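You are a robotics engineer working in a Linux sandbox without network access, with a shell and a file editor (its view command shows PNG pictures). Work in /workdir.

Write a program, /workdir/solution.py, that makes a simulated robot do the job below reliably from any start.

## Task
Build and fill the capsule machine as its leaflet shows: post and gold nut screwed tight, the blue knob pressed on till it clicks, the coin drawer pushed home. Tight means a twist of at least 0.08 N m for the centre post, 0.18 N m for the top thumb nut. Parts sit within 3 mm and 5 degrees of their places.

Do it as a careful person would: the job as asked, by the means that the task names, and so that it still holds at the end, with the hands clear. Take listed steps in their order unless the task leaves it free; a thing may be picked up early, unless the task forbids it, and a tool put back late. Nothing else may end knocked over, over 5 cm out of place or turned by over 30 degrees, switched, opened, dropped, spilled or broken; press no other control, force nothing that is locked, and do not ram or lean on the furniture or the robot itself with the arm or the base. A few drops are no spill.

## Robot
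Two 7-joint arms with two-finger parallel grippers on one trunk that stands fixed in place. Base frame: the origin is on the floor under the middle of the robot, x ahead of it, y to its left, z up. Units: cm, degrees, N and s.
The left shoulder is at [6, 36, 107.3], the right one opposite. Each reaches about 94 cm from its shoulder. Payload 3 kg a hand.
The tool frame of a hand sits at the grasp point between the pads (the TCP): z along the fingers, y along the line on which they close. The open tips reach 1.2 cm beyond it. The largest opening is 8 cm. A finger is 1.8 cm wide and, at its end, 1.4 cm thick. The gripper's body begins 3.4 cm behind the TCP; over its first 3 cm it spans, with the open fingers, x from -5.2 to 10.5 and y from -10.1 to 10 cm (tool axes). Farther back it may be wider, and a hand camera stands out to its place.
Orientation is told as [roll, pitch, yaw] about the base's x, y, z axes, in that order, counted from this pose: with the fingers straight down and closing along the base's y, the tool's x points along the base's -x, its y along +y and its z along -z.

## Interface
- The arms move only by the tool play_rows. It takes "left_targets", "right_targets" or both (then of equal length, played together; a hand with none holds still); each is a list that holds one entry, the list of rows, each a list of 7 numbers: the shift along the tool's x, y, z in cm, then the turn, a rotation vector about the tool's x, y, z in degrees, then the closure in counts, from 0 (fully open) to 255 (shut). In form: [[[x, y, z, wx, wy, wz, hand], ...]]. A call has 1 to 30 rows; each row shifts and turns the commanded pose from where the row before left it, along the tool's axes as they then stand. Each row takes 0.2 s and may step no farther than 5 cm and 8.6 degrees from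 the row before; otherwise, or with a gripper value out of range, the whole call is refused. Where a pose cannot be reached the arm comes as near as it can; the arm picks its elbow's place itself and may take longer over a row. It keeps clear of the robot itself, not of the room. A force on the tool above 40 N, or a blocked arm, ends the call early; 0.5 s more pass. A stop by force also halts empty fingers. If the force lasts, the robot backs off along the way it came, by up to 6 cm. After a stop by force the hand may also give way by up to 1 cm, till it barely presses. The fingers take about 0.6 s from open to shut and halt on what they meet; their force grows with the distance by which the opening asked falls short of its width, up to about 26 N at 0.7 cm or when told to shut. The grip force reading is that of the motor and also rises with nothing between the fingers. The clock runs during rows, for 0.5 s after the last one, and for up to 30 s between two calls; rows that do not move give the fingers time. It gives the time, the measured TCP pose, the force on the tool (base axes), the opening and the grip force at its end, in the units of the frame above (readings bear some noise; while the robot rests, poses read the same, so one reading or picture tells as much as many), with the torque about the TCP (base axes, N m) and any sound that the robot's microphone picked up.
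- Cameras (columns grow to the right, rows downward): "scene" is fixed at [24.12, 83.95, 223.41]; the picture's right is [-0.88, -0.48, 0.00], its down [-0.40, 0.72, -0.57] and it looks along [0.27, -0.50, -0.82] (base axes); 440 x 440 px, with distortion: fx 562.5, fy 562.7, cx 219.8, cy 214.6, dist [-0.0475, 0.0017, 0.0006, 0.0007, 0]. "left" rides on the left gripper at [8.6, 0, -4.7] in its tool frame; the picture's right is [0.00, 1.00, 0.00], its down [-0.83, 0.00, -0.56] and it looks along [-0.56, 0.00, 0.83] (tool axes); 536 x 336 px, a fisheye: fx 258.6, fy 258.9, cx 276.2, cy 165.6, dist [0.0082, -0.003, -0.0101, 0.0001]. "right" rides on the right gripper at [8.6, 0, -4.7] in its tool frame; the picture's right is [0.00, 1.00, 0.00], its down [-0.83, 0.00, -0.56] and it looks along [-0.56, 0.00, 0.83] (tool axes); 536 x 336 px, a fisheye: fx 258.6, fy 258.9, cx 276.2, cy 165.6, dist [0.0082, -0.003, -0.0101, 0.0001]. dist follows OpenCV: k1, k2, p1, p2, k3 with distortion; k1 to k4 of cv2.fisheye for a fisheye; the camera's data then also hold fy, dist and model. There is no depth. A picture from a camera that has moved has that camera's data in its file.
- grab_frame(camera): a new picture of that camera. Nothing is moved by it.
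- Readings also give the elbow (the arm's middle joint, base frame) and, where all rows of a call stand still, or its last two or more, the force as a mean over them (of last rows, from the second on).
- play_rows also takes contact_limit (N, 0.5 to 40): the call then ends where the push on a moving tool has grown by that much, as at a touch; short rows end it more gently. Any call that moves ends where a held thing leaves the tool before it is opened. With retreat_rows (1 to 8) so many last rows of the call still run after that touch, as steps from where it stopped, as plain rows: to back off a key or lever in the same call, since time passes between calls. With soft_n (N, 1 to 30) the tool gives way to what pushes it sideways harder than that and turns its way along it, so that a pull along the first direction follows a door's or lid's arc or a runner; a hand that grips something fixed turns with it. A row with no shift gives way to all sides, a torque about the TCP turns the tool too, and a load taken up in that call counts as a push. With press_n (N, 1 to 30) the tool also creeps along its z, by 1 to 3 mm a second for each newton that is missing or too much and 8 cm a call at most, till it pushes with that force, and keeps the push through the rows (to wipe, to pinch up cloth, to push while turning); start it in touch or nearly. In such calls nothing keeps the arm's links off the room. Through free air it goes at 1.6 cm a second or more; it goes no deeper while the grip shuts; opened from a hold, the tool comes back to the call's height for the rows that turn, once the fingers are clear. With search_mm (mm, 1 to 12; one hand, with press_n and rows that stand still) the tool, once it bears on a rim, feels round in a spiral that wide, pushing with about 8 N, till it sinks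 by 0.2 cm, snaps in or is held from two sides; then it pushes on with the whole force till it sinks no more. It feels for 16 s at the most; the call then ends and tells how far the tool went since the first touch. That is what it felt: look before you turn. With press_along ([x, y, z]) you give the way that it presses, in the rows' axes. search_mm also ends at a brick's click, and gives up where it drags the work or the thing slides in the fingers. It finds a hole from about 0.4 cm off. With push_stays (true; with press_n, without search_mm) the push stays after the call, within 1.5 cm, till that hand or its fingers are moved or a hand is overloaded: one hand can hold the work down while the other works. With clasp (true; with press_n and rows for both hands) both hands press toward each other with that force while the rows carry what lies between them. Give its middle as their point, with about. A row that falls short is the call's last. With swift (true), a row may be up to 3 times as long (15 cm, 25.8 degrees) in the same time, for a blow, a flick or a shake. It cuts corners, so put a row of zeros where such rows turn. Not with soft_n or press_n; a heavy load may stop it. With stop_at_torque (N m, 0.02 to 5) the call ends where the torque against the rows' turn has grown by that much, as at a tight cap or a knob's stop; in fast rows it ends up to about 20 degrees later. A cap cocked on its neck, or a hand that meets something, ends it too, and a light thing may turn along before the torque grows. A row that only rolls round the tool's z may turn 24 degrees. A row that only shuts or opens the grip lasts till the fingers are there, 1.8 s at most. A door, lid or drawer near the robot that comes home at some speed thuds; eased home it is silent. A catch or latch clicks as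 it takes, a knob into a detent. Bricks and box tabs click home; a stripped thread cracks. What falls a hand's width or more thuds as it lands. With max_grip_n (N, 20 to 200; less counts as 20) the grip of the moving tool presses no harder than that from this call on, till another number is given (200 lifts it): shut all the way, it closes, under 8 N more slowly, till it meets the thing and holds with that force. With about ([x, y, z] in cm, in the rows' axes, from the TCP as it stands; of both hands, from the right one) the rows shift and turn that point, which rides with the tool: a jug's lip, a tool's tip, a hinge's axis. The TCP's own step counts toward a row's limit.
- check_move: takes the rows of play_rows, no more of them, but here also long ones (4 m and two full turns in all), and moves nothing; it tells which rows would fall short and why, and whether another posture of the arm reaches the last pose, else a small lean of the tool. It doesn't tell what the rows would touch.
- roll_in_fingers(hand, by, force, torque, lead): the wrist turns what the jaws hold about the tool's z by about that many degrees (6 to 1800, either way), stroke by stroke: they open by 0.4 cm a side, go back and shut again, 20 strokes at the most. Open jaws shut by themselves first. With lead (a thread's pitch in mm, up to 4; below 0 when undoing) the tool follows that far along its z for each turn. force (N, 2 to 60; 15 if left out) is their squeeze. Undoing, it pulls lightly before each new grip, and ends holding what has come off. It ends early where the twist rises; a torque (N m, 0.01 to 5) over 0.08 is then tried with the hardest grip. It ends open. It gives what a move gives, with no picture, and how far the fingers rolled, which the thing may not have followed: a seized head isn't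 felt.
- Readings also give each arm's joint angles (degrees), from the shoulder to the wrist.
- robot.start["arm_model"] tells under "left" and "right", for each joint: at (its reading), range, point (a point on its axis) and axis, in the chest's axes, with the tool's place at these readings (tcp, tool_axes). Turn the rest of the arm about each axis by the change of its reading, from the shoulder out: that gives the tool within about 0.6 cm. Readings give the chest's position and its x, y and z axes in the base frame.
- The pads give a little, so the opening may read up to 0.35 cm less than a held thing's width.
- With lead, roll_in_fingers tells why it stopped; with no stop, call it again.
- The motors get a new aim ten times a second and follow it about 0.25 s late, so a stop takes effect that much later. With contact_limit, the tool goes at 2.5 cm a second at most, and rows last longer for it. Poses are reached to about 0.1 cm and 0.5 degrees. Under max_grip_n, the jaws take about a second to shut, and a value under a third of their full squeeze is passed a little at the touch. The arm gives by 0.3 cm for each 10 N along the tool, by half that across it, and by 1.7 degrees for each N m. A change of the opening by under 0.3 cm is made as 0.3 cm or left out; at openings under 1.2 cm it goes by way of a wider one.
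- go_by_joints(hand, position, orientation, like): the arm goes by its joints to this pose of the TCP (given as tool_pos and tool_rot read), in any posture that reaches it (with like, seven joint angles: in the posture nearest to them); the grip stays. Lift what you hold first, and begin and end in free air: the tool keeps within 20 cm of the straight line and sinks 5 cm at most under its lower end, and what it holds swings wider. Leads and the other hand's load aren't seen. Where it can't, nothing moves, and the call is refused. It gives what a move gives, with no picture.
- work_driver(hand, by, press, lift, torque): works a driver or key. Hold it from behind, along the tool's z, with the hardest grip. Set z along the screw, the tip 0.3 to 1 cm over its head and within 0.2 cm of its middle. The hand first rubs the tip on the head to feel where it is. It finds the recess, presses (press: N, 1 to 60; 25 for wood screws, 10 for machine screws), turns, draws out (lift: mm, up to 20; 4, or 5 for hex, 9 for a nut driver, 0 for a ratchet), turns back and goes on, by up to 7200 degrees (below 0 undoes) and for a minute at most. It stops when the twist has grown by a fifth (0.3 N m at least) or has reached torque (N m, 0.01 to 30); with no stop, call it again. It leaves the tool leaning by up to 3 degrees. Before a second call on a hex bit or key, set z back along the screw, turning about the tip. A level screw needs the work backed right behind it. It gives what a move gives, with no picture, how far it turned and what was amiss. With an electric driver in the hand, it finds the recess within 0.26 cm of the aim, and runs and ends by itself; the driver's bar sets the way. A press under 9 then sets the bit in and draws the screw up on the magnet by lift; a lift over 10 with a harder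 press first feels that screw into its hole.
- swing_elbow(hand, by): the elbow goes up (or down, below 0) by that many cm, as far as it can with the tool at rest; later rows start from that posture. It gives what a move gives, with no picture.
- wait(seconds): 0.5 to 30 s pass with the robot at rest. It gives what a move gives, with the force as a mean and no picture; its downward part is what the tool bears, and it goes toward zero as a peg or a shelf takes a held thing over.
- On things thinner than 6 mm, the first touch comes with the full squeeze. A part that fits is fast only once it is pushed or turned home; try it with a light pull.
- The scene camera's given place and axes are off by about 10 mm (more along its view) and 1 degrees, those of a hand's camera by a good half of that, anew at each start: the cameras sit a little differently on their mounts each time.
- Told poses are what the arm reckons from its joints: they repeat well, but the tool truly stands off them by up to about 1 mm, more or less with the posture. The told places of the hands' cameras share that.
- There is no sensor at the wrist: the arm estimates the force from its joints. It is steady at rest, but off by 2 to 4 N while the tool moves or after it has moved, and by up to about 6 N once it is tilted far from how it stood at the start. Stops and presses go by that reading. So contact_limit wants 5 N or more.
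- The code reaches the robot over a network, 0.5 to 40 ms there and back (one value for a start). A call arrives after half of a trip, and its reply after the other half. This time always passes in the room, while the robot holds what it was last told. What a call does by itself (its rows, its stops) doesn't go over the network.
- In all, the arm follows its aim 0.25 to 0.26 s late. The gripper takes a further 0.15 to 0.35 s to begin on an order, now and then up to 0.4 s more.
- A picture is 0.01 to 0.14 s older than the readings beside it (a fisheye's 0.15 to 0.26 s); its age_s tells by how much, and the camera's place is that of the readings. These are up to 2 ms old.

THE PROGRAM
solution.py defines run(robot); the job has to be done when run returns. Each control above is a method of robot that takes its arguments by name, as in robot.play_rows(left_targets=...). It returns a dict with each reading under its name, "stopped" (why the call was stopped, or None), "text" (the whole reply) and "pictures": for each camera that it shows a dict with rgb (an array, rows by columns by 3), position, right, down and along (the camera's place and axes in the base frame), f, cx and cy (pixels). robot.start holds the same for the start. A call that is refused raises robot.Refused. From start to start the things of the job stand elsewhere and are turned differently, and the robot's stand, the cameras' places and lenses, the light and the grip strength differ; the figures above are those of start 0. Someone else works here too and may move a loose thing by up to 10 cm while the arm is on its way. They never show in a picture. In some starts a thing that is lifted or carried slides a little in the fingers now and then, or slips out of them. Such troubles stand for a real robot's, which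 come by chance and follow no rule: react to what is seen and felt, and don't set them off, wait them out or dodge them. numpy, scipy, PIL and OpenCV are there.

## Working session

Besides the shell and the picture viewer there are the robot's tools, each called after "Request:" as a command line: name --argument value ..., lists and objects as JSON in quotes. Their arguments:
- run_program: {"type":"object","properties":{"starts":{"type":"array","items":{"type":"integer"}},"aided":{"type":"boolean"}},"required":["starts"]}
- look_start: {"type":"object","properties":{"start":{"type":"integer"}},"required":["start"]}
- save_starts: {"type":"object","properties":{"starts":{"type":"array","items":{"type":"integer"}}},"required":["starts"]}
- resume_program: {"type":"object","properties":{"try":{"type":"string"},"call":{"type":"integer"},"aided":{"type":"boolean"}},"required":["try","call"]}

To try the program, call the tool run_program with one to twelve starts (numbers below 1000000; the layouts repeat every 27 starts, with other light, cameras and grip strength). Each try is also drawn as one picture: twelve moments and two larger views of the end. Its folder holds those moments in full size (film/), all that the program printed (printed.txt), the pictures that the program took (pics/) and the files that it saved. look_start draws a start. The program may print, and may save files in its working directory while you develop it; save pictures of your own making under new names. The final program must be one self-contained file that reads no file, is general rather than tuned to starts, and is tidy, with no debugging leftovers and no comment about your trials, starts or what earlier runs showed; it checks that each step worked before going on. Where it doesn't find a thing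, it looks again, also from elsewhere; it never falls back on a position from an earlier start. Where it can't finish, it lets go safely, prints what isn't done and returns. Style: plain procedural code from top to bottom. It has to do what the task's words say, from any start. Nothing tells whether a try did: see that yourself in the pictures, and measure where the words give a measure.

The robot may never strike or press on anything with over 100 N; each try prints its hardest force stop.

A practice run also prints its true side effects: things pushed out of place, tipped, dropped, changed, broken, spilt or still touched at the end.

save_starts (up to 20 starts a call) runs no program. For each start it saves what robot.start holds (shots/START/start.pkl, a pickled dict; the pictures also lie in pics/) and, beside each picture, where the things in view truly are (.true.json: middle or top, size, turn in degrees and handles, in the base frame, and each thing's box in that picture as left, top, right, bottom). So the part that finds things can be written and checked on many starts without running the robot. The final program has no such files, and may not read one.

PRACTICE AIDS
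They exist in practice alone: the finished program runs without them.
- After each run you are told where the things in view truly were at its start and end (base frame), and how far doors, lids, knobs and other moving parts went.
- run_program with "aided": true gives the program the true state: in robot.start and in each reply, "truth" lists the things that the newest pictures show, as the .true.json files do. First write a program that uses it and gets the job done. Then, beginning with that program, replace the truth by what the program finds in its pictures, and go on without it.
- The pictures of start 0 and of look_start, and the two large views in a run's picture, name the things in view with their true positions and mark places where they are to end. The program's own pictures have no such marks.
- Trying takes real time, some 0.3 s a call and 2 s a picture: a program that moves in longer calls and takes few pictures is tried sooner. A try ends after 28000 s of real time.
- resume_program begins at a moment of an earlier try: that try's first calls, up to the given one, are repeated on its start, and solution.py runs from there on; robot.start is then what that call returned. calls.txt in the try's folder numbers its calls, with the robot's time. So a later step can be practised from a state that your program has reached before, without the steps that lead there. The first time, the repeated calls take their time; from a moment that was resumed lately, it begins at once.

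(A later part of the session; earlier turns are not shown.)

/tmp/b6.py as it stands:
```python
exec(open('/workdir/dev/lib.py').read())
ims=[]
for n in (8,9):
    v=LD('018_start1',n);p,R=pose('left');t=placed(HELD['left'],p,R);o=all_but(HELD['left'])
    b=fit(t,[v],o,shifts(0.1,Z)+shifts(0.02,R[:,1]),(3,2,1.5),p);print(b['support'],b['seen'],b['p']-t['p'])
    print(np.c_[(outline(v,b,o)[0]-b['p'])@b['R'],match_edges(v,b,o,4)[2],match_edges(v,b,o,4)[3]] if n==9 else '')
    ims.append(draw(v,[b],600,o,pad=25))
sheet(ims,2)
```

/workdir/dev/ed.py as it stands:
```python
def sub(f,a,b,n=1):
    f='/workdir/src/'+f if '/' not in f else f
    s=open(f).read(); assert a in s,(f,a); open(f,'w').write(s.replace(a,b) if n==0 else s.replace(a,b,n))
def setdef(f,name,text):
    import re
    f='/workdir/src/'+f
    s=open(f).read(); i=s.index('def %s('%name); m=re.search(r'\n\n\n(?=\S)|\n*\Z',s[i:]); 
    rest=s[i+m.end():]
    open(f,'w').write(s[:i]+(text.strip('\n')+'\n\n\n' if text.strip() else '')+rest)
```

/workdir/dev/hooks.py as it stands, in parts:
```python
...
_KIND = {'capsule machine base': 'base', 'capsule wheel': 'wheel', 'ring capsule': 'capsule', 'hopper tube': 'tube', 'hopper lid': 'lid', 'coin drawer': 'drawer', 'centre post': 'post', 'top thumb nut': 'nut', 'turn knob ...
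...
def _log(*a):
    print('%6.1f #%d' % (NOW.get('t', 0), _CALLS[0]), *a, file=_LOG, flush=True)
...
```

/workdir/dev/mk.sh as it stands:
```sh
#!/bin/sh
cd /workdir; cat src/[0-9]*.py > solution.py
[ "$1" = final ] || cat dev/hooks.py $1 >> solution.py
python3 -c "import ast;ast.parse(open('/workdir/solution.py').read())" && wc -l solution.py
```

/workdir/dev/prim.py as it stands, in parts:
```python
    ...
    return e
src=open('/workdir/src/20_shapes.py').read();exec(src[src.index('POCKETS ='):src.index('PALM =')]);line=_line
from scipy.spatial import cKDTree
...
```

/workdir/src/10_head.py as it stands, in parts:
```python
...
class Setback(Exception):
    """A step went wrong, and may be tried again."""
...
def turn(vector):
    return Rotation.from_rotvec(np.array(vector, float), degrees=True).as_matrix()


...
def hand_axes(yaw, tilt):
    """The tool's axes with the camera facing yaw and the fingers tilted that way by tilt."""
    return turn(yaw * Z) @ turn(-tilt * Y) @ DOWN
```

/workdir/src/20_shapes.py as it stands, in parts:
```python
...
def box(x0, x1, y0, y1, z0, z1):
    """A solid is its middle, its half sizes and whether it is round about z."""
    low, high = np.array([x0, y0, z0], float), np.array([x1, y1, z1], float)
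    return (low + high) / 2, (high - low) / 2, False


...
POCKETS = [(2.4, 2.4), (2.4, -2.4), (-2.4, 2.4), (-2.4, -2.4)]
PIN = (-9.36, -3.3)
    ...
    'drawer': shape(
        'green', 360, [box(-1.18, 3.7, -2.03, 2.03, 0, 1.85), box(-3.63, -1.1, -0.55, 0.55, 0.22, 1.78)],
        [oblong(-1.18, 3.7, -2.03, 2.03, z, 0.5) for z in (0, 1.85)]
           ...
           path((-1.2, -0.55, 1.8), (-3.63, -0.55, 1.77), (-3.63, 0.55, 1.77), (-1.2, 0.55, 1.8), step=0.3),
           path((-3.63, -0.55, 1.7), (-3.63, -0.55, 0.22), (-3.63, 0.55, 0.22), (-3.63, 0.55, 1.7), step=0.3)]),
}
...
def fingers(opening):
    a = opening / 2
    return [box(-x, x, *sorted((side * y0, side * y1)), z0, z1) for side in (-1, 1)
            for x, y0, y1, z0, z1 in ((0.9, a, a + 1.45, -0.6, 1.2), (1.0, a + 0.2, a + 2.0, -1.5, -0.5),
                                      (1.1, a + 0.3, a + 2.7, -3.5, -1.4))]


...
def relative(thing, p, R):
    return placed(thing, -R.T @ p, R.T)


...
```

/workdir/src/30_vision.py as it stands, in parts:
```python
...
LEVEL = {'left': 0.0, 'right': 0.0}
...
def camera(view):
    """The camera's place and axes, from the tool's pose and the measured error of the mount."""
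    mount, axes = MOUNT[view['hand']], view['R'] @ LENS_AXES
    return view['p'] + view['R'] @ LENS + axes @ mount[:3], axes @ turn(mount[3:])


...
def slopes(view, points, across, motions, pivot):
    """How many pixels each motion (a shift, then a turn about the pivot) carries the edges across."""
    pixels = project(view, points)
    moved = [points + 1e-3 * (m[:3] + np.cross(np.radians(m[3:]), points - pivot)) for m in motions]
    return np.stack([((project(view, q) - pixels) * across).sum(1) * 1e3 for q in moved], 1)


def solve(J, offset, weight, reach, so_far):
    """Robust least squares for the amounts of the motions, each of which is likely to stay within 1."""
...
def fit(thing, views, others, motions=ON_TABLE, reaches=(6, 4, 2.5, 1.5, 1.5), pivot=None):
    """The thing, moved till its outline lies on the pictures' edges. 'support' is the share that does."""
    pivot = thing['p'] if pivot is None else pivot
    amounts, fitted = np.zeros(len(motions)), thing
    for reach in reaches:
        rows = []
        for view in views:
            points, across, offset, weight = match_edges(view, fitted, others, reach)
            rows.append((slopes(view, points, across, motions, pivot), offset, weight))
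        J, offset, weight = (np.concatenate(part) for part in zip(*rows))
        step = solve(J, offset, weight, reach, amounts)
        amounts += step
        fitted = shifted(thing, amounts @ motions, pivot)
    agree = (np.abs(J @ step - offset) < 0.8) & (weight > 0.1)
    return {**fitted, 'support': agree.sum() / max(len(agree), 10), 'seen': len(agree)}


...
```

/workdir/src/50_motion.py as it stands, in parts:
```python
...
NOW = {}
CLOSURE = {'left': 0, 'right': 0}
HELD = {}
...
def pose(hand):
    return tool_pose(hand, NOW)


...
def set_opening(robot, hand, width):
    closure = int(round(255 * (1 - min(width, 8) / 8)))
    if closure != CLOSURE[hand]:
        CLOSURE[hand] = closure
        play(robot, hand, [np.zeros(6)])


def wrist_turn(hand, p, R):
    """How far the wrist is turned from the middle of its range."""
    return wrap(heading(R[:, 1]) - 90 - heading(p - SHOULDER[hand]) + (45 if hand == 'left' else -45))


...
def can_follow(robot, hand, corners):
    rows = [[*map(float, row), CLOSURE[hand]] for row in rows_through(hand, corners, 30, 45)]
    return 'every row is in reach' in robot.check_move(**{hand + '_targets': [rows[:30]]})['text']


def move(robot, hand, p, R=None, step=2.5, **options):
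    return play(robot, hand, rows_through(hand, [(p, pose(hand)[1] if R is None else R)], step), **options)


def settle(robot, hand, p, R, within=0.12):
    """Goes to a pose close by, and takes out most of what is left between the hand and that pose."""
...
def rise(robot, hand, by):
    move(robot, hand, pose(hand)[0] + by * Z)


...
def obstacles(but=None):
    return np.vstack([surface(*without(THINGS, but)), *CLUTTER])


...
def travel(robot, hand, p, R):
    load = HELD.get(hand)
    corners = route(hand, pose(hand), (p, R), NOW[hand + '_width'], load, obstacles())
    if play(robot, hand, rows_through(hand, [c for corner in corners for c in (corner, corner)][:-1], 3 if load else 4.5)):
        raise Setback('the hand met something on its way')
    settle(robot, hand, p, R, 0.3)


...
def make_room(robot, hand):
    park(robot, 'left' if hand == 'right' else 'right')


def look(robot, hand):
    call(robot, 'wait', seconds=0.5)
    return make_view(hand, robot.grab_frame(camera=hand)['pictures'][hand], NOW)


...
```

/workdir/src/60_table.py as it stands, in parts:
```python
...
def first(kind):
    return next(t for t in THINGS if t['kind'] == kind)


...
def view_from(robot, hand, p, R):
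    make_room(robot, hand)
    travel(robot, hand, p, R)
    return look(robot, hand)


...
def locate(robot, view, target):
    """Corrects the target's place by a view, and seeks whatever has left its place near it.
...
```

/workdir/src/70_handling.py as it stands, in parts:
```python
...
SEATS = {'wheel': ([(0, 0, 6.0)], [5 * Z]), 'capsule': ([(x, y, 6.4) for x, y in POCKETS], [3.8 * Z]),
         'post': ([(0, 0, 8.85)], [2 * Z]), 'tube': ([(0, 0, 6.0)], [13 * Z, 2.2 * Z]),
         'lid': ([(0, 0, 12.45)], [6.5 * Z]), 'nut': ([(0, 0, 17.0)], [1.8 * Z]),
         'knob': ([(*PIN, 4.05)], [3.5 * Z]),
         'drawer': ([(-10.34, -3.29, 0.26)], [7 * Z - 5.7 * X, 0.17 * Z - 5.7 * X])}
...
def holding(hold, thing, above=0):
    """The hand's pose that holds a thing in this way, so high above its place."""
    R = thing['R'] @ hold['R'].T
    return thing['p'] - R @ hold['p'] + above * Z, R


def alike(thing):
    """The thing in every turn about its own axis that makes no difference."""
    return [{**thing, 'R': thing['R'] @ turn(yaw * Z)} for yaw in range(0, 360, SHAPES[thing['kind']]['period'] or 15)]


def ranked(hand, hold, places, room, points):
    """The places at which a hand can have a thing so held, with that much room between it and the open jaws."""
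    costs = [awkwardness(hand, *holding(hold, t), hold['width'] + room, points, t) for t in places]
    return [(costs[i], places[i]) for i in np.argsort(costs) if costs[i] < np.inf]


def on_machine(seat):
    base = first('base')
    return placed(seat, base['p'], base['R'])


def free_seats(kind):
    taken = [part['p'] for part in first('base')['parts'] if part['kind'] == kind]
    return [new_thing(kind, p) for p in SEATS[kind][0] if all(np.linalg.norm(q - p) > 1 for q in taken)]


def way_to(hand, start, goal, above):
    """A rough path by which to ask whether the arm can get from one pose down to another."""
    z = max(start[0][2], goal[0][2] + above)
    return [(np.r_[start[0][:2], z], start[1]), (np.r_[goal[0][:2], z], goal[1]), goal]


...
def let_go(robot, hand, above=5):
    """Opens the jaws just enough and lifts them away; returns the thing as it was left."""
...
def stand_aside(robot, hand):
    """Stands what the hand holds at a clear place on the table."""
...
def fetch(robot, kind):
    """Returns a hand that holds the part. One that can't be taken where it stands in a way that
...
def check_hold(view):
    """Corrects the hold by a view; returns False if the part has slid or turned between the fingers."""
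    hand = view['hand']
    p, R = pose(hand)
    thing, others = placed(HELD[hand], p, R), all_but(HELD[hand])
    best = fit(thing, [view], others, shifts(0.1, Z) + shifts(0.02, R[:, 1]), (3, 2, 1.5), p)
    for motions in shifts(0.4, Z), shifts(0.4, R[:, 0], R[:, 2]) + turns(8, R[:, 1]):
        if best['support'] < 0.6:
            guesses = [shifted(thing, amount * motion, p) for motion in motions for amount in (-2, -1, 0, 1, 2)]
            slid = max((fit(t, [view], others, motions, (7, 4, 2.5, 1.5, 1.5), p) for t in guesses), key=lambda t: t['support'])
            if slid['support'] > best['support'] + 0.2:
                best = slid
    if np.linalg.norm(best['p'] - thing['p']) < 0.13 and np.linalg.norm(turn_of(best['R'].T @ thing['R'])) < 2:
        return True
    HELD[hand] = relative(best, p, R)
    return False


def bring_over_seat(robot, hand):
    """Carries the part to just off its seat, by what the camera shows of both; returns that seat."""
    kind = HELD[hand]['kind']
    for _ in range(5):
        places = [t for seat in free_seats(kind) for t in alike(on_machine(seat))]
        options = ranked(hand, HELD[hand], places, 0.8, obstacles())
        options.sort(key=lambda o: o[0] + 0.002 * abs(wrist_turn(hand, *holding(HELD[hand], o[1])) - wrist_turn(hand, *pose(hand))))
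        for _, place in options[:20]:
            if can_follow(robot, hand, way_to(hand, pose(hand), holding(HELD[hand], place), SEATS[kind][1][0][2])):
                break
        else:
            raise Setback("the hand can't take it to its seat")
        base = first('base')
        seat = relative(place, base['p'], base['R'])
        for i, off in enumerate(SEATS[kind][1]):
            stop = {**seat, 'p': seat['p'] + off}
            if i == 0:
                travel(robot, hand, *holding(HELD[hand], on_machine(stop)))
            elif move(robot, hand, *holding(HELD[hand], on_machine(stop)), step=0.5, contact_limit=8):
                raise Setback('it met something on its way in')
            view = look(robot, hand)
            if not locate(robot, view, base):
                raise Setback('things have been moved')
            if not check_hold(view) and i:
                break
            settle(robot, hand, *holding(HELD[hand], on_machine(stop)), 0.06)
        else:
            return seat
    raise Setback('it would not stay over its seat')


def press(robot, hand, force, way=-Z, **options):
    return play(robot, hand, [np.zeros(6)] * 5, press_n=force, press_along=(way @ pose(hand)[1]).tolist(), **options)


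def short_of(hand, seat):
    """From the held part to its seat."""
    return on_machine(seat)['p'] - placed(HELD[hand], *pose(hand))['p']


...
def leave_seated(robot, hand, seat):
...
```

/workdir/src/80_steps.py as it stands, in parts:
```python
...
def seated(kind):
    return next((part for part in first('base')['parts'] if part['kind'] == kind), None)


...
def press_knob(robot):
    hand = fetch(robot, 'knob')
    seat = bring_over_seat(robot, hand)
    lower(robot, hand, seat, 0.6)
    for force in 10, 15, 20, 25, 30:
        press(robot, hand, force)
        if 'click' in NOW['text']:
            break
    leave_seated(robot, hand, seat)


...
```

View /workdir/pics/m.png

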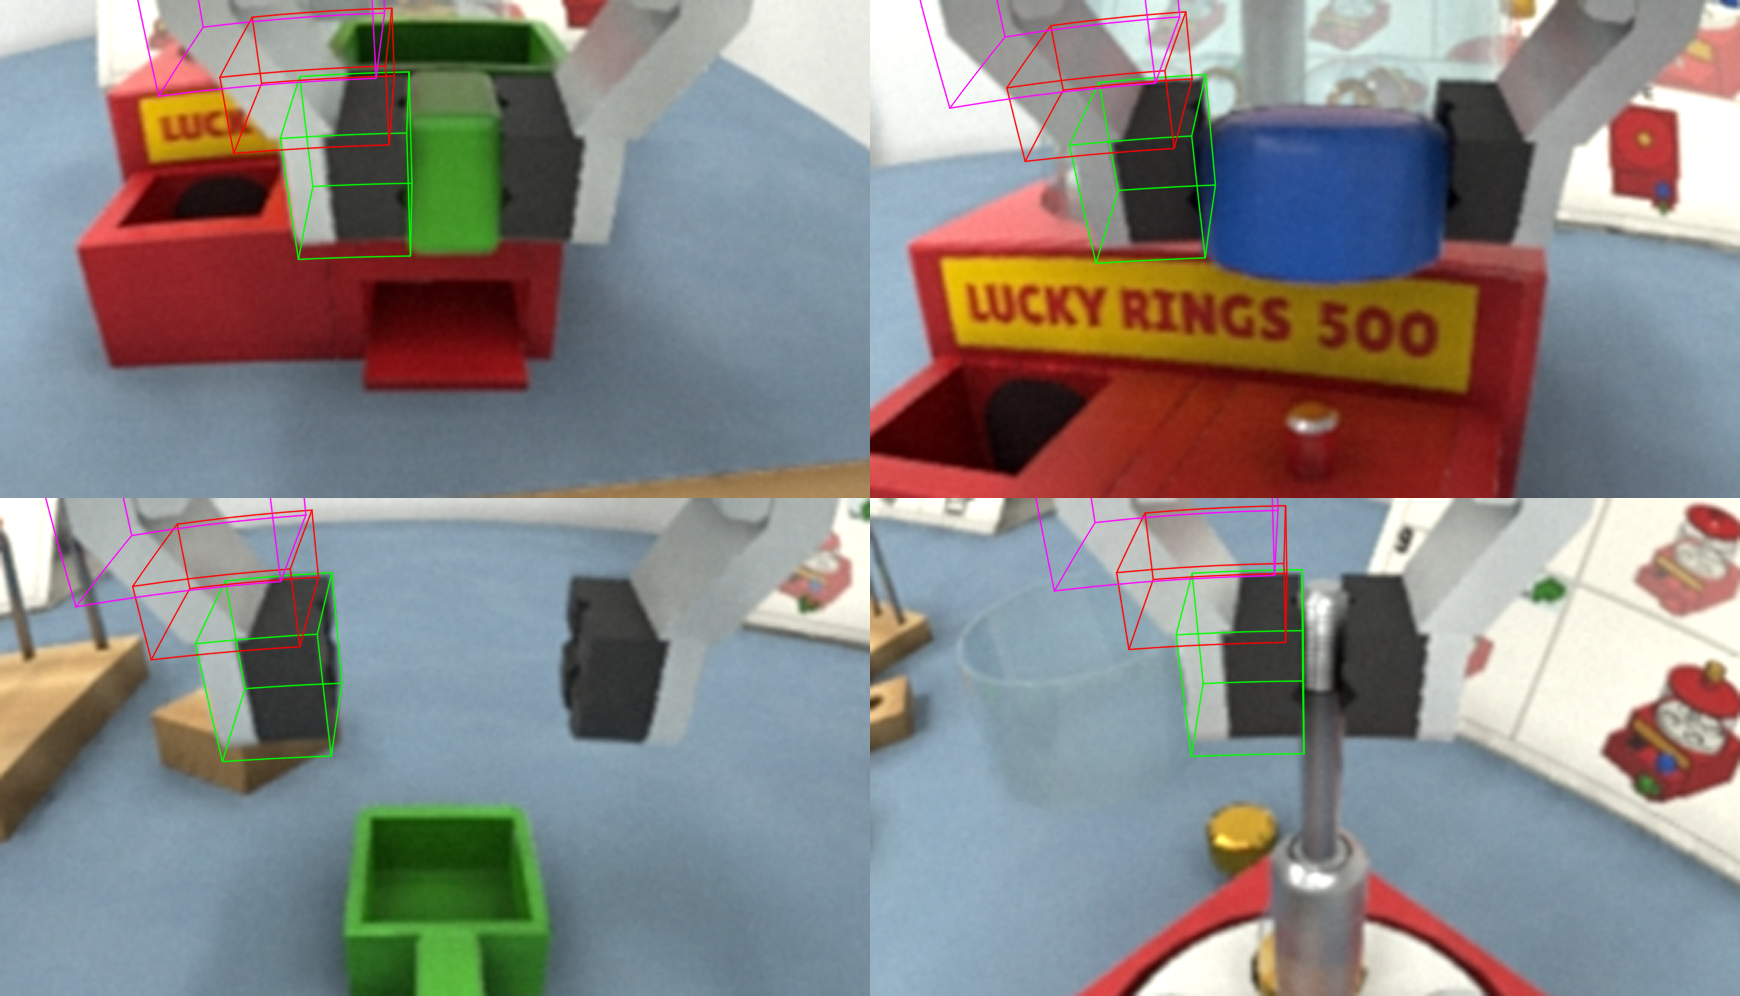

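```bash
cd /workdir; python3 - <<'EOF'
exec(open('/workdir/dev/ed.py').read())
f='20_shapes.py'
sub(f,"(1.0, a + 0.2, a + 2.0, -1.5, -0.5)","(1.0, a + 0.85, a + 2.0, -1.5, -0.5)")
sub(f,"(1.1, a + 0.3, a + 2.7, -3.5, -1.4)","(1.1, a + 1.4, a + 2.7, -3.5, -1.4)")
sub(f,"(-3.63, -0.55, 0.22), (-3.63, 0.55, 0.22)","(-3.63, -0.55, 0.08), (-3.63, 0.55, 0.08)")
sub(f,"box(-3.63, -1.1, -0.55, 0.55, 0.22, 1.78)","box(-3.63, -1.1, -0.55, 0.55, 0.08, 1.78)")
f='30_vision.py'
sub(f,"""            rows.append((slopes(view, points, across, motions, pivot), offset, weight))
        J, offset, weight = (np.concatenate(part) for part in zip(*rows))
        step = solve(J, offset, weight, reach, amounts)""","""            slack = 0.6 + 5 / np.linalg.norm(points - camera(view)[0], axis=1)
            rows.append((slopes(view, points, across, motions, pivot), offset, weight, slack))
        J, offset, weight, slack = (np.concatenate(part) for part in zip(*rows))
        step = solve(J, offset, weight, reach, amounts)""")
sub(f,"agree = (np.abs(J @ step - offset) < 0.8) & (weight > 0.1)\n    return {**fitted","agree = (np.abs(J @ step - offset) < slack) & (weight > 0.1)\n    return {**fitted")
f='70_handling.py'
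sub(f,"if slid['support'] > best['support'] + 0.2:","if slid['support'] > max(best['support'] + 0.2, 0.65):")
sub(f,"(*PIN, 4.05)","(*PIN, 4.02)")
sub('80_steps.py',"if 'click' in NOW['text']:","if 'snap' in NOW['text'] or 'click' in NOW['text']:")
EOF
python3 /tmp/b6.py | grep -v "^ \["; python3 /tmp/b4.py >/dev/null; python3 /tmp/b5.py | cut -c1-50 | head -22; python3 /tmp/b3.py drawer | grep -E "3.63"
```

```text
0.7352941176470589 34 [-0.   -0.01  0.03]

0.6764705882352942 34 [-0.   -0.    0.07]
[[ 3.19 -2.03  1.85  0.31  1.  ]
held
20 wheel    200 0.86 0.85 0.84 [ 0.   -0.02  0.04]
21 wheel    200 0.88 0.86 0.86 [ 0.   -0.02  0.04]
25 capsule  37 0.95 0.95 1.00 [-0.    0.    0.01] 
26 capsule  37 0.86 0.86 0.95 [0. 0. 0.] [0. 0. 0.
31 capsule  37 0.68 0.68 0.92 [ 0.   -0.01 -0.  ] 
37 capsule  37 0.89 0.89 0.92 [0. 0. 0.] [0. 0. 0.
43 capsule  37 0.89 0.81 0.82 [-0.    0.01  0.  ] 
47 post     43 0.79 0.77 0.75 [ 0.    0.02 -0.  ] 
48 post     64 0.81 0.73 0.75 [-0.   -0.01  0.01] 
55 tube     104 0.92 0.92 0.95 [-0.    0.   -0.01]
56 tube     105 0.86 0.58 0.76 [-0.    0.01 -0.01]
57 tube     104 0.89 0.89 0.92 [ 0.    0.01 -0.02]
61 lid      132 0.87 0.87 0.92 [-0.    0.01 -0.  ]
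62 lid      131 0.98 0.97 0.98 [-0.    0.01 -0.  ]
66 nut      33 0.94 0.94 0.94 [ 0.   -0.01  0.03] 
67 nut      32 0.91 0.91 0.91 [-0.   -0.    0.03] 
75 knob     38 0.84 0.43 0.69 [-0.   -0.    0.01] 
76 knob     37 0.95 0.89 0.95 [-0.   -0.    0.02] 
80 drawer   39 0.85 0.67 0.69 [-0.   -0.01  0.02] 
81 drawer   39 0.79 0.67 0.66 [ 0.   -0.01  0.02] 
seated
drawer line -3.63 * 1.77  d [-0.01 -0.03] n 373 w 0.96 agree 0.83
drawer line -3.63 -0.55 *  d [0.01 0.  ] n 449 w 0.98 agree 0.88
drawer line -3.63 * 0.08  d [ 0.   -0.01] n 177 w 0.99 agree 0.97
drawer line -3.63 0.55 *  d [ 0.01 -0.02] n 236 w 0.92 agree 0.78
```

```bash
cd /workdir; cat > /tmp/r2.py <<'EOF'
def _T(robot,*ks):
    t=robot.r.grab_frame(camera='scene')['truth']+robot.r.grab_frame(camera='left')['truth']
    _log('TRUTH',{(u['name'][-6:],*u['centre'],u['yaw'],u['tilt']) for u in t if _KIND.get(u['name']) in ks})
def resumed(robot):
    CLOSURE['right']=112;CLOSURE['left']=int(255*(1-NOW['left_width']/8))
    LEVEL.update(right=0.106,left=0.036)
    seated('nut')['p'][2] = 16.4
    rise(robot,'right',5)
    press_knob(robot);_T(robot,'knob','base')
    _TRUTH['verbose']=1
    hand = fetch(robot, 'drawer')
    seat = bring_over_seat(robot, hand)
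    way = first('base')['R'][:, 0]
    _T(robot,'drawer','base')
    for s in (-4,-2,-1,-0.6,-0.3,0,0.3,0.6,1.0):
        move(robot, hand, pose(hand)[0] + (short_of(hand, seat) @ way + s) * way, step=0.2, contact_limit=14)
        _log('short',short_of(hand,seat));_T(robot,'drawer','base')
    look(robot,hand)
    leave_seated(robot, hand, seat);_T(robot,'drawer','base')
EOF
cat /tmp/e.py /tmp/r2.py > /tmp/r.py; dev/mk.sh /tmp/r.py
```

```text
1480 solution.py
```

Request:
resume_program --try "016_start1" --call 492 --aided true

```text
start 1: the program ran to its end; ended at 1032 s after 85 calls; force stops 0; side effects: none; picture: runs/019_start1/film.png
truly, at the start (base frame, cm): capsule machine base middle [76.9, -5.3, 78.8], turned -93.0 degrees; capsule wheel middle [66.3, 12.9, 75.2], turned -83.0 degrees; ring capsule middle [59.2, -11.2, 75.7], turned 80.0 degrees; ring capsule middle [72.7, -18.4, 75.7], turned 158.0 degrees; ring capsule middle [72.9, -26.2, 75.7], turned 95.0 degrees; ring capsule middle [63.0, -21.8, 75.7], turned 152.0 degrees; hopper tube middle [83.7, 20.9, 77.6], turned -66.0 degrees; hopper lid middle [83.3, -22.1, 75.9], turned -103.0 degrees; coin drawer middle [67.1, 27.3, 74.9], turned -86.0 degrees; centre post middle [77.5, 34.2, 78.9], turned -123.0 degrees; top thumb nut middle [81.5, 9.0, 74.9], turned -74.0 degrees; turn knob middle [60.9, 34.9, 74.9], turned -81.0 degrees; tall wire hoop middle [79.0, 42.6, 80.3], turned 0.0 degrees; post holder middle [77.5, 34.2, 75.0], turned -123.0 degrees; low wire hoop middle [79.0, 46.1, 78.5], turned 0.0 degrees
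truly, at the end (base frame, cm): capsule machine base middle [68.9, -2.0, 78.8], turned -99.0 degrees; capsule wheel middle [71.9, -2.5, 81.2], turned -98.0 degrees; ring capsule middle [69.2, -4.5, 82.1], turned 44.0 degrees; ring capsule middle [69.8, 0.2, 82.1], turned 151.0 degrees; ring capsule middle [74.6, -0.5, 82.1], turned 131.0 degrees; ring capsule middle [73.9, -5.2, 82.1], turned 118.0 degrees; hopper tube middle [72.0, -2.4, 83.6], turned -89.0 degrees; hopper lid middle [72.0, -2.5, 88.4], turned -82.0 degrees; coin drawer middle [61.1, -4.1, 75.3], turned -100.0 degrees; centre post middle [72.0, -2.5, 87.0], turned -161.0 degrees; top thumb nut middle [72.0, -2.5, 91.3], turned -98.0 degrees; turn knob middle [62.2, -4.3, 78.9], turned 46.0 degrees; post holder middle [77.4, 34.2, 75.0], turned -123.0 degrees
```

```bash
cd /workdir; sed -E "s/(left|right) joints allow[^]]*\]//; s/ M \[[^]]*\]//" runs/019_start1/log.txt | grep -v "refit" | sed -n '/seated knob/,$p' | cut -c1-190
```

```text
 990.1 #26   seated knob err [0.26 0.1  0.02] | base err [ 0.13  0.1  -0.02] dyaw 1
 990.1 #26 TRUTH {('e base', 68.0, -1.8, 78.8, -98.0, 0), ('n knob', 61.3, -4.3, 78.9, 47.0, 0)}
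 990.1 #27   plan drawer [67.1  27.42 74.  ] left yaw 4 tilt 10 room 2.0 cpu 0.3
 990.1 #28     play left {} [61.55, -4.18, 83.47] F [-2.1, 0.0, -1.6] w 3.17
 991.6 #29     play left {} [64.06, 27.21, 82.51] F [-3.1, -0.7, -1.4] w 3.17
 995.7 #31    look 4 left [64.05 27.2  82.55]
 995.7 #32     play left {} [64.26, 27.24, 78.99] F [-1.5, -0.9, -0.5] w 3.17
 996.7 #33     play left {'contact_limit': 8} [64.26, 27.13, 75.41] F [-3.0, -1.4, -0.6] w 3.17
 998.8 #34     play left {} [64.25, 27.13, 75.41] F [-3.5, -1.9, -0.9] w 1.13
 999.9 #34   held w 1.13 off [-0.02  0.   -0.04] err [0.16 0.05 0.02] dyaw 0
 999.9 #36     play left {} [51.98, -3.05, 82.54] F [-1.9, 0.1, -2.5] w 1.13
1005.0 #38    look 5 left [51.99 -3.03 82.57] held err [ 0.18  0.1  -0.06] dyaw -0
1005.0 #39     play left {} [52.0, -2.97, 82.66] F [-1.9, -0.2, -3.8] w 1.13
1005.9 #40     play left {'contact_limit': 8} [52.08, -3.0, 75.87] F [-2.6, 0.1, -1.6] w 1.13
1010.2 #42    look 6 left [52.08 -3.02 75.94] held err [0.18 0.03 0.02] dyaw 0
1010.2 #43     play left {} [51.73, -2.07, 75.82] F [-2.7, -0.2, -1.7] w 1.13
1010.9 #44     play left {} [51.75, -2.04, 75.83] F [-3.6, 0.2, -0.6] w 1.13
1011.7 #44   over seat [-10.34  -3.29   0.26] yaw -12
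1011.7 #44 TRUTH {('drawer', 54.6, -2.7, 75.4, -102.0, 0), ('e base', 68.0, -1.8, 78.8, -98.0, 0)}
1011.7 #45     play left {'contact_limit': 14} [53.35, -2.57, 75.85] F [-4.7, -3.1, -0.9] w 1.13
1014.0 #45 short [ 4.03 -0.63 -0.17]
1014.0 #45 TRUTH {('e base', 68.0, -1.8, 78.8, -98.0, 0), ('drawer', 56.2, -3.3, 75.4, -103.0, 0)}
1014.0 #46     play left {'contact_limit': 14} [55.37, -2.97, 75.83] F [-9.2, -1.9, -0.4] w 1.13
1016.7 #46 short [ 2.   -0.27 -0.15]
1016.7 #46 TRUTH {('e base', 68.2, -1.9, 78.8, -98.0, 0), ('drawer', 58.2, -3.6, 75.4, -102.0, 0)}
1016.7 #47     play left {'contact_limit': 14} [56.32, -3.11, 75.82] F [-9.8, 0.7, -0.4] w 1.13
1018.4 #47 short [ 1.05 -0.15 -0.13]
1018.4 #47 TRUTH {('e base', 68.5, -1.9, 78.8, -98.0, 0), ('drawer', 59.1, -3.8, 75.4, -101.0, 0)}
1018.4 #48     play left {'contact_limit': 14} [56.74, -3.19, 75.82] F [-9.1, 1.3, 0.9] w 1.13
1019.6 #48 short [ 0.63 -0.07 -0.14]
1019.6 #48 TRUTH {('drawer', 59.5, -3.8, 75.4, -101.0, 0), ('e base', 68.7, -1.9, 78.8, -99.0, 0)}
1019.6 #49     play left {'contact_limit': 14} [57.08, -3.24, 75.82] F [-9.6, 0.1, 0.7] w 1.13
1020.5 #49 short [ 0.29 -0.02 -0.14]
1020.5 #49 TRUTH {('e base', 68.8, -2.0, 78.8, -99.0, 0), ('drawer', 59.9, -3.9, 75.4, -101.0, 0)}
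1020.5 #50     play left {'contact_limit': 14} [57.47, -3.29, 75.83] F [-8.6, 1.2, 0.7] w 1.15
1021.4 #50 short [-0.1   0.03 -0.15]
1021.4 #50 TRUTH {('e base', 68.8, -2.0, 78.8, -99.0, 0), ('drawer', 60.3, -3.9, 75.4, -101.0, 0)}
1021.4 #51     play left {'contact_limit': 14} [57.59, -3.32, 75.84] F [-8.1, 1.4, -1.1] w 1.15
1022.1 #51 short [-0.22  0.06 -0.15]
1022.1 #51 TRUTH {('e base', 68.8, -2.0, 78.8, -99.0, 0), ('drawer', 60.4, -3.9, 75.4, -101.0, 0)}
1022.1 #52     play left {'contact_limit': 14} [57.97, -3.4, 75.85] F [-8.1, 2.5, 0.8] w 1.15
1023.1 #52 short [-0.6   0.13 -0.16]
1023.1 #52 TRUTH {('e base', 68.8, -2.0, 78.8, -99.0, 0), ('drawer', 60.8, -4.0, 75.4, -101.0, 0)}
1023.1 #53     play left {'contact_limit': 14} [58.31, -3.48, 75.84] F [-8.9, 2.6, 0.8] w 1.15
1024.0 #53 short [-0.94  0.21 -0.15]
1024.0 #53 TRUTH {('e base', 68.9, -2.0, 78.8, -99.0, 0), ('drawer', 61.1, -4.1, 75.4, -101.0, 0)}
1025.0 #55    look 7 left [58.31 -3.48 75.88] held err [ 0.17  0.03 -0.07] dyaw -0
1025.0 #56     play left {} [58.31, -3.49, 75.83] F [-2.7, -0.5, -0.2] w 1.95
1026.9 #57     play left {} [58.53, -3.52, 80.9] F [-1.4, -1.0, -1.4] w 1.95
1029.0 #59    look 8 left [58.54 -3.54 80.93]
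1029.0 #59   !sits not err [-0.78  0.25 -0.12] dyaw -2
1029.0 #60     play left {} [58.53, -3.48, 84.9] F [-2.1, -0.3, -1.5] w 1.95
1030.9 #62    look 9 left [58.53 -3.51 84.93]
1030.9 #62   !sits not err [-0.78  0.25 -0.12] dyaw -2
1030.9 #63     play left {} [58.55, -3.55, 88.83] F [-3.0, 0.0, -1.7] w 1.95
1031.9 #63 !! Setback in leave_seated it does not sit where it should
1031.9 #63 CRASH Traceback (most recent call last):
  File "solution.py", line 1454, in run
    resumed(_Robot(robot))
    ~~~~~~~^^^^^^^^^^^^^^^
  File "solution.py", line 1480, in resumed
    leave_seated(robot, hand, seat);_T(robot,'drawer','base')
    ~~~~~~~~~~~~^^^^^^^^^^^^^^^^^^^
  File "solution.py", line 1410, in f
    r = g(*a, **k)
  File "solution.py", line 1138, in leave_seated
    raise Setback('it does not sit where it should')
<run_path>.Setback: it does not sit where it should
```

```bash
cd /workdir; python3 - <<'EOF'
exec(open('/workdir/dev/ed.py').read())
f='70_handling.py'
s=open('/workdir/src/'+f).read()
a=s.index("SEATS = ");b=s.index("TILTS =")
s=s[:a]+"""SEATS = {'wheel': ([(0, 0, 6.0)], 5 * Z), 'capsule': ([(x, y, 6.4) for x, y in POCKETS], 3.8 * Z),
         'post': ([(0, 0, 8.85)], 2 * Z), 'tube': ([(0, 0, 6.0)], 13 * Z), 'lid': ([(0, 0, 12.45)], 6.5 * Z),
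         'nut': ([(0, 0, 17.0)], 1.8 * Z), 'knob': ([(*PIN, 4.02)], 3.5 * Z),
         'drawer': ([(-10.34, -3.29, 0.3)], 7 * Z - 5.7 * X)}
"""+s[b:]
open('/workdir/src/'+f,'w').write(s)
setdef(f,'bring_over_seat','''
def bring_over_seat(robot, hand):
    """Carries the part to just off its seat, by what the camera shows of both; returns that seat."""
    kind, base = HELD[hand]['kind'], first('base')
    off = SEATS[kind][1]
    places = [t for seat in free_seats(kind) for t in alike(on_machine(seat))]
    now = wrist_turn(hand, *pose(hand))
    options = ranked(hand, HELD[hand], places, 0.8, obstacles())
    options.sort(key=lambda o: o[0] + 0.002 * abs(wrist_turn(hand, *holding(HELD[hand], o[1])) - now))
    make_room(robot, hand)
    for _, place in options[:20]:
        if can_follow(robot, hand, way_to(hand, pose(hand), holding(HELD[hand], place), off[2])):
            break
    else:
        stand_aside(robot, hand)
        raise Setback("the hand can't take it to its seat")
    seat = relative(place, base['p'], base['R'])
    stop = {**seat, 'p': seat['p'] + off}
    view = view_from(robot, hand, *holding(HELD[hand], on_machine(stop)))
    check_hold(view)
    if not locate(robot, view, base):
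        raise Setback('things have been moved')
    settle(robot, hand, *holding(HELD[hand], on_machine(stop)), 0.06)
    return seat
''')
EOF
cat > /tmp/r2.py <<'EOF'
def _T(robot,*ks):
    t=robot.r.grab_frame(camera='scene')['truth']+robot.r.grab_frame(camera='left')['truth']
    d={_KIND.get(u['name']):u for u in t}
    b=d['base'];R=turn((b['yaw']+90)*Z);ax=np.array(b['centre'])+R@[3.15,0,-4.8]
    _log('TRUTH base',ax,b['yaw'],[(k,(np.array(d[k]['centre'])-ax)@R,d[k]['yaw'],d[k]['tilt']) for k in ks if k in d])
def resumed(robot):
    CLOSURE['right']=112;CLOSURE['left']=int(255*(1-NOW['left_width']/8))
    LEVEL.update(right=0.106,left=0.036)
    seated('nut')['p'][2] = 16.4
    rise(robot,'right',5)
    press_knob(robot);_T(robot,'knob')
    hand = fetch(robot, 'drawer')
    seat = bring_over_seat(robot, hand)
    _TRUTH['verbose']=1
    move(robot,hand,pose(hand)[0]+(short_of(hand,seat)[2]+0.12)*Z,step=0.5,contact_limit=8)
    way = first('base')['R'][:, 0]
    _T(robot,'drawer')
    for s in (-4,-2,-1,-0.5,0,0.4,0.8,1.2,1.6):
        move(robot, hand, pose(hand)[0] + (short_of(hand, seat) @ way + s) * way, step=0.2, contact_limit=14)
        _log('short',short_of(hand,seat));_T(robot,'drawer')
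    look(robot,hand)
    let_go(robot,hand);look(robot,hand);_T(robot,'drawer')
    rise(robot,hand,4);look(robot,hand)
EOF
cat /tmp/e.py /tmp/r2.py > /tmp/r.py; dev/mk.sh /tmp/r.py
```

```text
1477 solution.py
```

Request:
resume_program --try "016_start1" --call 492 --aided true

```text
start 1: the program ran to its end; ended at 1034 s after 85 calls; force stops 0; side effects: none; picture: runs/020_start1/film.png
truly, at the start (base frame, cm): capsule machine base middle [76.9, -5.3, 78.8], turned -93.0 degrees; capsule wheel middle [66.3, 12.9, 75.2], turned -83.0 degrees; ring capsule middle [59.2, -11.2, 75.7], turned 80.0 degrees; ring capsule middle [72.7, -18.4, 75.7], turned 158.0 degrees; ring capsule middle [72.9, -26.2, 75.7], turned 95.0 degrees; ring capsule middle [63.0, -21.8, 75.7], turned 152.0 degrees; hopper tube middle [83.7, 20.9, 77.6], turned -66.0 degrees; hopper lid middle [83.3, -22.1, 75.9], turned -103.0 degrees; coin drawer middle [67.1, 27.3, 74.9], turned -86.0 degrees; centre post middle [77.5, 34.2, 78.9], turned -123.0 degrees; top thumb nut middle [81.5, 9.0, 74.9], turned -74.0 degrees; turn knob middle [60.9, 34.9, 74.9], turned -81.0 degrees; tall wire hoop middle [79.0, 42.6, 80.3], turned 0.0 degrees; post holder middle [77.5, 34.2, 75.0], turned -123.0 degrees; low wire hoop middle [79.0, 46.1, 78.5], turned 0.0 degrees
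truly, at the end (base frame, cm): capsule machine base middle [69.7, -1.7, 78.8], turned -96.0 degrees; capsule wheel middle [72.8, -2.1, 81.2], turned -95.0 degrees; ring capsule middle [70.1, -4.2, 82.1], turned 47.0 degrees; ring capsule middle [70.6, 0.5, 82.1], turned 154.0 degrees; ring capsule middle [75.4, 0.1, 82.1], turned 134.0 degrees; ring capsule middle [74.9, -4.7, 82.1], turned 121.0 degrees; hopper tube middle [72.8, -2.0, 83.6], turned -86.0 degrees; hopper lid middle [72.9, -2.1, 88.4], turned -79.0 degrees; coin drawer middle [62.1, -4.2, 75.3], turned -96.0 degrees; centre post middle [72.8, -2.1, 87.0], turned -158.0 degrees; top thumb nut middle [72.8, -2.1, 91.3], turned -95.0 degrees; turn knob middle [63.1, -4.4, 78.9], turned 49.0 degrees; post holder middle [77.4, 34.2, 75.0], turned -123.0 degrees; capsule machine leaflet middle [104.0, -7.3, 87.3], turned -91.0 degrees
```

```bash
cd /workdir; sed -E "s/(left|right) joints allow[^]]*\]//; s/ M \[[^]]*\]//" runs/020_start1/log.txt | grep -v "refit" | sed -n '/seated knob/,$p' | cut -c1-170
```

```text
 994.9 #29   seated knob err [0.24 0.09 0.02] | base err [ 0.11  0.19 -0.02] dyaw 1
 994.9 #29 TRUTH base [71.12 -2.34 74.  ] -98.0 [('knob', array([-9.45, -3.31,  4.9 ]), 48.0, 0)]
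 994.9 #30   plan drawer [67.1  27.42 74.  ] left yaw 4 tilt 10 room 2.0 cpu 0.3
1000.6 #34    look 5 left [64.07 27.24 82.53]
1001.6 #36     play left {'contact_limit': 8} [64.24, 27.19, 75.42] F [-1.4, 0.1, 0.4] w 3.17
1004.8 #37   held w 1.13 off [-0.03  0.   -0.03] err [0.15 0.13 0.02] dyaw 0
1009.9 #41    look 6 left [51.83 -3.08 82.67] held err [ 0.13  0.05 -0.06] dyaw -0
1010.6 #42   over seat [-10.34  -3.29   0.3 ] yaw -7
1010.6 #43     play left {'contact_limit': 8} [51.86, -3.02, 75.8] F [-2.7, -0.9, 0.0] w 1.13
1014.0 #43 TRUTH base [71.12 -2.34 74.  ] -98.0 [('drawer', array([-16.11,  -3.34,   1.3 ]), -97.0, 0)]
1014.0 #44     play left {'contact_limit': 14} [53.62, -3.24, 75.83] F [-3.6, -3.5, -1.7] w 1.13
1016.3 #44 short [ 3.99 -0.5  -0.12]
1016.3 #44 TRUTH base [71.12 -2.34 74.  ] -98.0 [('drawer', array([-14.3 ,  -3.28,   1.4 ]), -97.0, 0)]
1016.3 #45     play left {'contact_limit': 14} [55.61, -3.48, 75.81] F [-4.5, -3.6, -1.5] w 1.13
1019.0 #45 short [ 2.   -0.26 -0.1 ]
1019.0 #45 TRUTH base [71.12 -2.34 74.  ] -98.0 [('drawer', array([-12.28,  -3.3 ,   1.4 ]), -97.0, 0)]
1019.0 #46     play left {'contact_limit': 14} [56.69, -3.62, 75.81] F [-3.5, -3.5, -1.0] w 1.13
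1020.7 #46 short [ 0.92 -0.12 -0.1 ]
1020.7 #46 TRUTH base [71.12 -2.34 74.  ] -98.0 [('drawer', array([-11.28,  -3.26,   1.4 ]), -97.0, 0)]
1020.7 #47     play left {'contact_limit': 14} [57.03, -3.67, 75.8] F [-4.6, -4.8, -1.5] w 1.13
1021.9 #47 short [ 0.58 -0.06 -0.09]
1021.9 #47 TRUTH base [71.12 -2.34 74.  ] -98.0 [('drawer', array([-10.86,  -3.31,   1.4 ]), -97.0, 0)]
1021.9 #48     play left {'contact_limit': 14} [57.5, -3.7, 75.84] F [-7.9, -3.1, 1.0] w 1.13
1023.0 #48 short [ 0.11 -0.03 -0.13]
1023.0 #48 TRUTH base [71.12 -2.34 74.  ] -98.0 [('drawer', array([-10.47,  -3.25,   1.4 ]), -97.0, 0)]
1023.0 #49     play left {'contact_limit': 14} [57.97, -3.71, 75.83] F [-9.6, -1.0, 2.3] w 1.13
1024.1 #49 short [-0.36 -0.03 -0.12]
1024.1 #49 TRUTH base [71.53 -2.18 74.  ] -97.0 [('drawer', array([-10.41,  -3.21,   1.4 ]), -97.0, 0)]
1024.1 #50     play left {'contact_limit': 14} [58.46, -3.75, 75.81] F [-9.5, -1.2, 0.7] w 1.13
1025.2 #50 short [-0.86 -0.01 -0.1 ]
1025.2 #50 TRUTH base [72.03 -2.03 74.  ] -96.0 [('drawer', array([-10.45,  -3.28,   1.4 ]), -97.0, 0)]
1025.2 #51     play left {'contact_limit': 14} [58.76, -3.81, 75.82] F [-10.7, -0.4, 1.7] w 1.13
1026.2 #51 short [-1.15  0.04 -0.1 ]
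1026.2 #51 TRUTH base [72.33 -2.03 74.  ] -96.0 [('drawer', array([-10.45,  -3.28,   1.4 ]), -96.0, 0)]
1026.2 #52     play left {'contact_limit': 14} [59.29, -3.83, 75.79] F [-10.4, -1.1, 1.6] w 1.13
1027.3 #52 short [-1.68  0.06 -0.07]
1027.3 #52 TRUTH base [72.83 -2.03 74.  ] -96.0 [('drawer', array([-10.35,  -3.27,   1.4 ]), -96.0, 0)]
1028.3 #54    look 7 left [59.3  -3.82 75.83] held err [ 0.1   0.06 -0.11] dyaw -0
1028.3 #55     play left {} [59.29, -3.82, 75.79] F [-3.2, -1.0, -1.0] w 1.93
1030.2 #56     play left {} [59.47, -3.81, 80.81] F [-2.6, -0.6, -1.5] w 1.93
1032.3 #58    look 8 left [59.48 -3.81 80.87]
1032.3 #58 TRUTH base [72.83 -2.03 74.  ] -96.0 [('drawer', array([-10.45,  -3.28,   1.3 ]), -96.0, 0)]
1032.3 #59     play left {} [59.45, -3.86, 84.8] F [-1.1, -0.6, -1.8] w 1.93
1034.2 #61    look 9 left [59.5  -3.85 84.84]
1034.2 #61 END
```

```bash
cd /workdir; python3 - <<'EOF'
s=open('/tmp/r2.py').read()
a=s.index("    for s in (-4,")
s=s[:a]+'''    move(robot, hand, pose(hand)[0] + (short_of(hand, seat) @ way - 0.1) * way, step=0.3, contact_limit=14)
    _T(robot,'drawer')
    set_opening(robot,'right',0)
    b=first('base')
    travel(robot,'right',b['p']+23*Z,hand_axes(170,0))
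    move(robot,'right',b['p']+19*Z,step=0.3,contact_limit=6)
    press(robot,'right',28,push_stays=True)
    _T(robot,'drawer')
    for f in (8,14,20,26):
        press(robot,hand,f,way);_T(robot,'drawer')
    rise(robot,'right',5)
    let_go(robot,hand);look(robot,hand);_T(robot,'drawer')
'''
open('/tmp/r3.py','w').write(s)
EOF
cat /tmp/e.py /tmp/r3.py > /tmp/r.py; dev/mk.sh /tmp/r.py
```

```text
1483 solution.py
```

Request:
resume_program --try "016_start1" --call 492 --aided true

```text
start 1: the program ran to its end; ended at 1042 s after 73 calls; force stops 1, the hardest at 40 N; side effects: none; picture: runs/021_start1/film.png
truly, at the start (base frame, cm): capsule machine base middle [76.9, -5.3, 78.8], turned -93.0 degrees; capsule wheel middle [66.3, 12.9, 75.2], turned -83.0 degrees; ring capsule middle [59.2, -11.2, 75.7], turned 80.0 degrees; ring capsule middle [72.7, -18.4, 75.7], turned 158.0 degrees; ring capsule middle [72.9, -26.2, 75.7], turned 95.0 degrees; ring capsule middle [63.0, -21.8, 75.7], turned 152.0 degrees; hopper tube middle [83.7, 20.9, 77.6], turned -66.0 degrees; hopper lid middle [83.3, -22.1, 75.9], turned -103.0 degrees; coin drawer middle [67.1, 27.3, 74.9], turned -86.0 degrees; centre post middle [77.5, 34.2, 78.9], turned -123.0 degrees; top thumb nut middle [81.5, 9.0, 74.9], turned -74.0 degrees; turn knob middle [60.9, 34.9, 74.9], turned -81.0 degrees; tall wire hoop middle [79.0, 42.6, 80.3], turned 0.0 degrees; post holder middle [77.5, 34.2, 75.0], turned -123.0 degrees; low wire hoop middle [79.0, 46.1, 78.5], turned 0.0 degrees
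truly, at the end (base frame, cm): capsule machine base middle [70.3, -2.0, 78.8], turned -95.0 degrees; capsule wheel middle [73.4, -2.3, 81.2], turned -94.0 degrees; ring capsule middle [70.8, -4.5, 82.1], turned 48.0 degrees; ring capsule middle [75.6, -4.8, 82.1], turned 122.0 degrees; hopper tube middle [73.5, -2.2, 83.6], turned -85.0 degrees; hopper lid middle [73.5, -2.2, 88.4], turned -78.0 degrees; coin drawer middle [62.8, -4.6, 75.3], turned -96.0 degrees; centre post middle [73.5, -2.3, 87.0], turned -157.0 degrees; top thumb nut middle [73.5, -2.3, 91.3], turned -94.0 degrees; turn knob middle [63.8, -4.7, 78.9], turned 50.0 degrees; capsule machine leaflet middle [104.0, -7.3, 87.3], turned -91.0 degrees; post holder middle [77.4, 34.2, 75.0], turned -123.0 degrees
```

```bash
cd /workdir; sed -E "s/(left|right) joints allow[^]]*\]//; s/ M \[[^]]*\]//" runs/021_start1/log.txt | grep -v "refit" | sed -n '/over seat .-10/,$p' | cut -c1-170
```

```text
1011.4 #40   over seat [-10.34  -3.29   0.3 ] yaw -7
1011.4 #41     play left {'contact_limit': 8} [51.97, -2.98, 75.96] F [-1.9, -1.7, 0.0] w 1.13
1014.7 #41 TRUTH base [71.02 -2.24 74.  ] -98.0 [('drawer', array([-16.  ,  -3.42,   1.5 ]), -97.0, 1)]
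1014.7 #42     play left {'contact_limit': 14} [57.52, -3.7, 75.96] F [-2.4, 0.5, -0.8] w 1.13
1019.0 #42 TRUTH base [71.02 -2.24 74.  ] -98.0 [('drawer', array([-10.36,  -3.34,   1.4 ]), -97.0, 1)]
1019.0 #43     play right {} [52.07, -35.96, 101.24] F [-1.2, 1.7, 0.6] w 0.0
1020.2 #44     play right {} [71.29, -2.18, 96.88] F [0.9, -0.5, 1.5] w 0.0
1026.1 #45     play right {'contact_limit': 6} [71.25, -2.21, 93.35] F [-1.0, 0.0, 3.4] w 0.0 stopped in row 14 (right hand): the force on the tool changed by as much as 
1029.6 #46     play right {'press_n': 28, 'push_stays': True} [71.25, -2.2, 93.34] F [-8.9, -4.5, 27.6] w 0.0
1031.1 #46 TRUTH base [71.02 -2.24 74.  ] -98.0 [('drawer', array([-10.45,  -3.35,   1.5 ]), -97.0, 1)]
1031.1 #47     play left {'press_n': 8} [57.6, -3.76, 76.0] F [-6.7, 0.3, -0.5] w 1.13
1032.7 #47 TRUTH base [71.12 -2.24 74.  ] -98.0 [('drawer', array([-10.44,  -3.45,   1.5 ]), -97.0, 1)]
1032.7 #48     play left {'press_n': 14} [57.7, -3.79, 75.97] F [-2.9, 0.0, -1.3] w 1.13 stopped in row 4 (right hand): the force on the tool passed its limit at 40 N (th
1033.8 #48 TRUTH base [71.13 -2.28 74.  ] -97.0 [('drawer', array([-10.41,  -3.21,   1.5 ]), -97.0, 0)]
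1033.8 #49     play left {'press_n': 20} [58.48, -3.98, 75.96] F [-11.4, -0.3, 1.6] w 1.13
1035.3 #49 TRUTH base [71.93 -2.23 74.  ] -96.0 [('drawer', array([-10.45,  -3.28,   1.4 ]), -97.0, 0)]
1035.3 #50     play left {'press_n': 26} [59.97, -4.22, 75.92] F [-11.5, 0.1, 0.9] w 1.15
1036.8 #50 TRUTH base [73.34 -2.27 74.  ] -95.0 [('drawer', array([-10.39,  -3.24,   1.4 ]), -97.0, 0)]
1036.8 #51     play right {} [71.38, -2.23, 98.29] F [-1.3, -0.7, 0.8] w 0.0
1038.0 #52     play left {} [60.03, -4.24, 75.9] F [-3.8, 0.0, -0.8] w 1.95
1039.5 #53     play left {} [60.25, -4.12, 80.9] F [-2.6, -0.9, -2.3] w 1.95
1041.6 #55    look 7 left [60.25 -4.13 80.93]
1041.6 #55 TRUTH base [73.44 -2.27 74.  ] -95.0 [('drawer', array([-10.39,  -3.24,   1.3 ]), -96.0, 0)]
1041.6 #55 END
```

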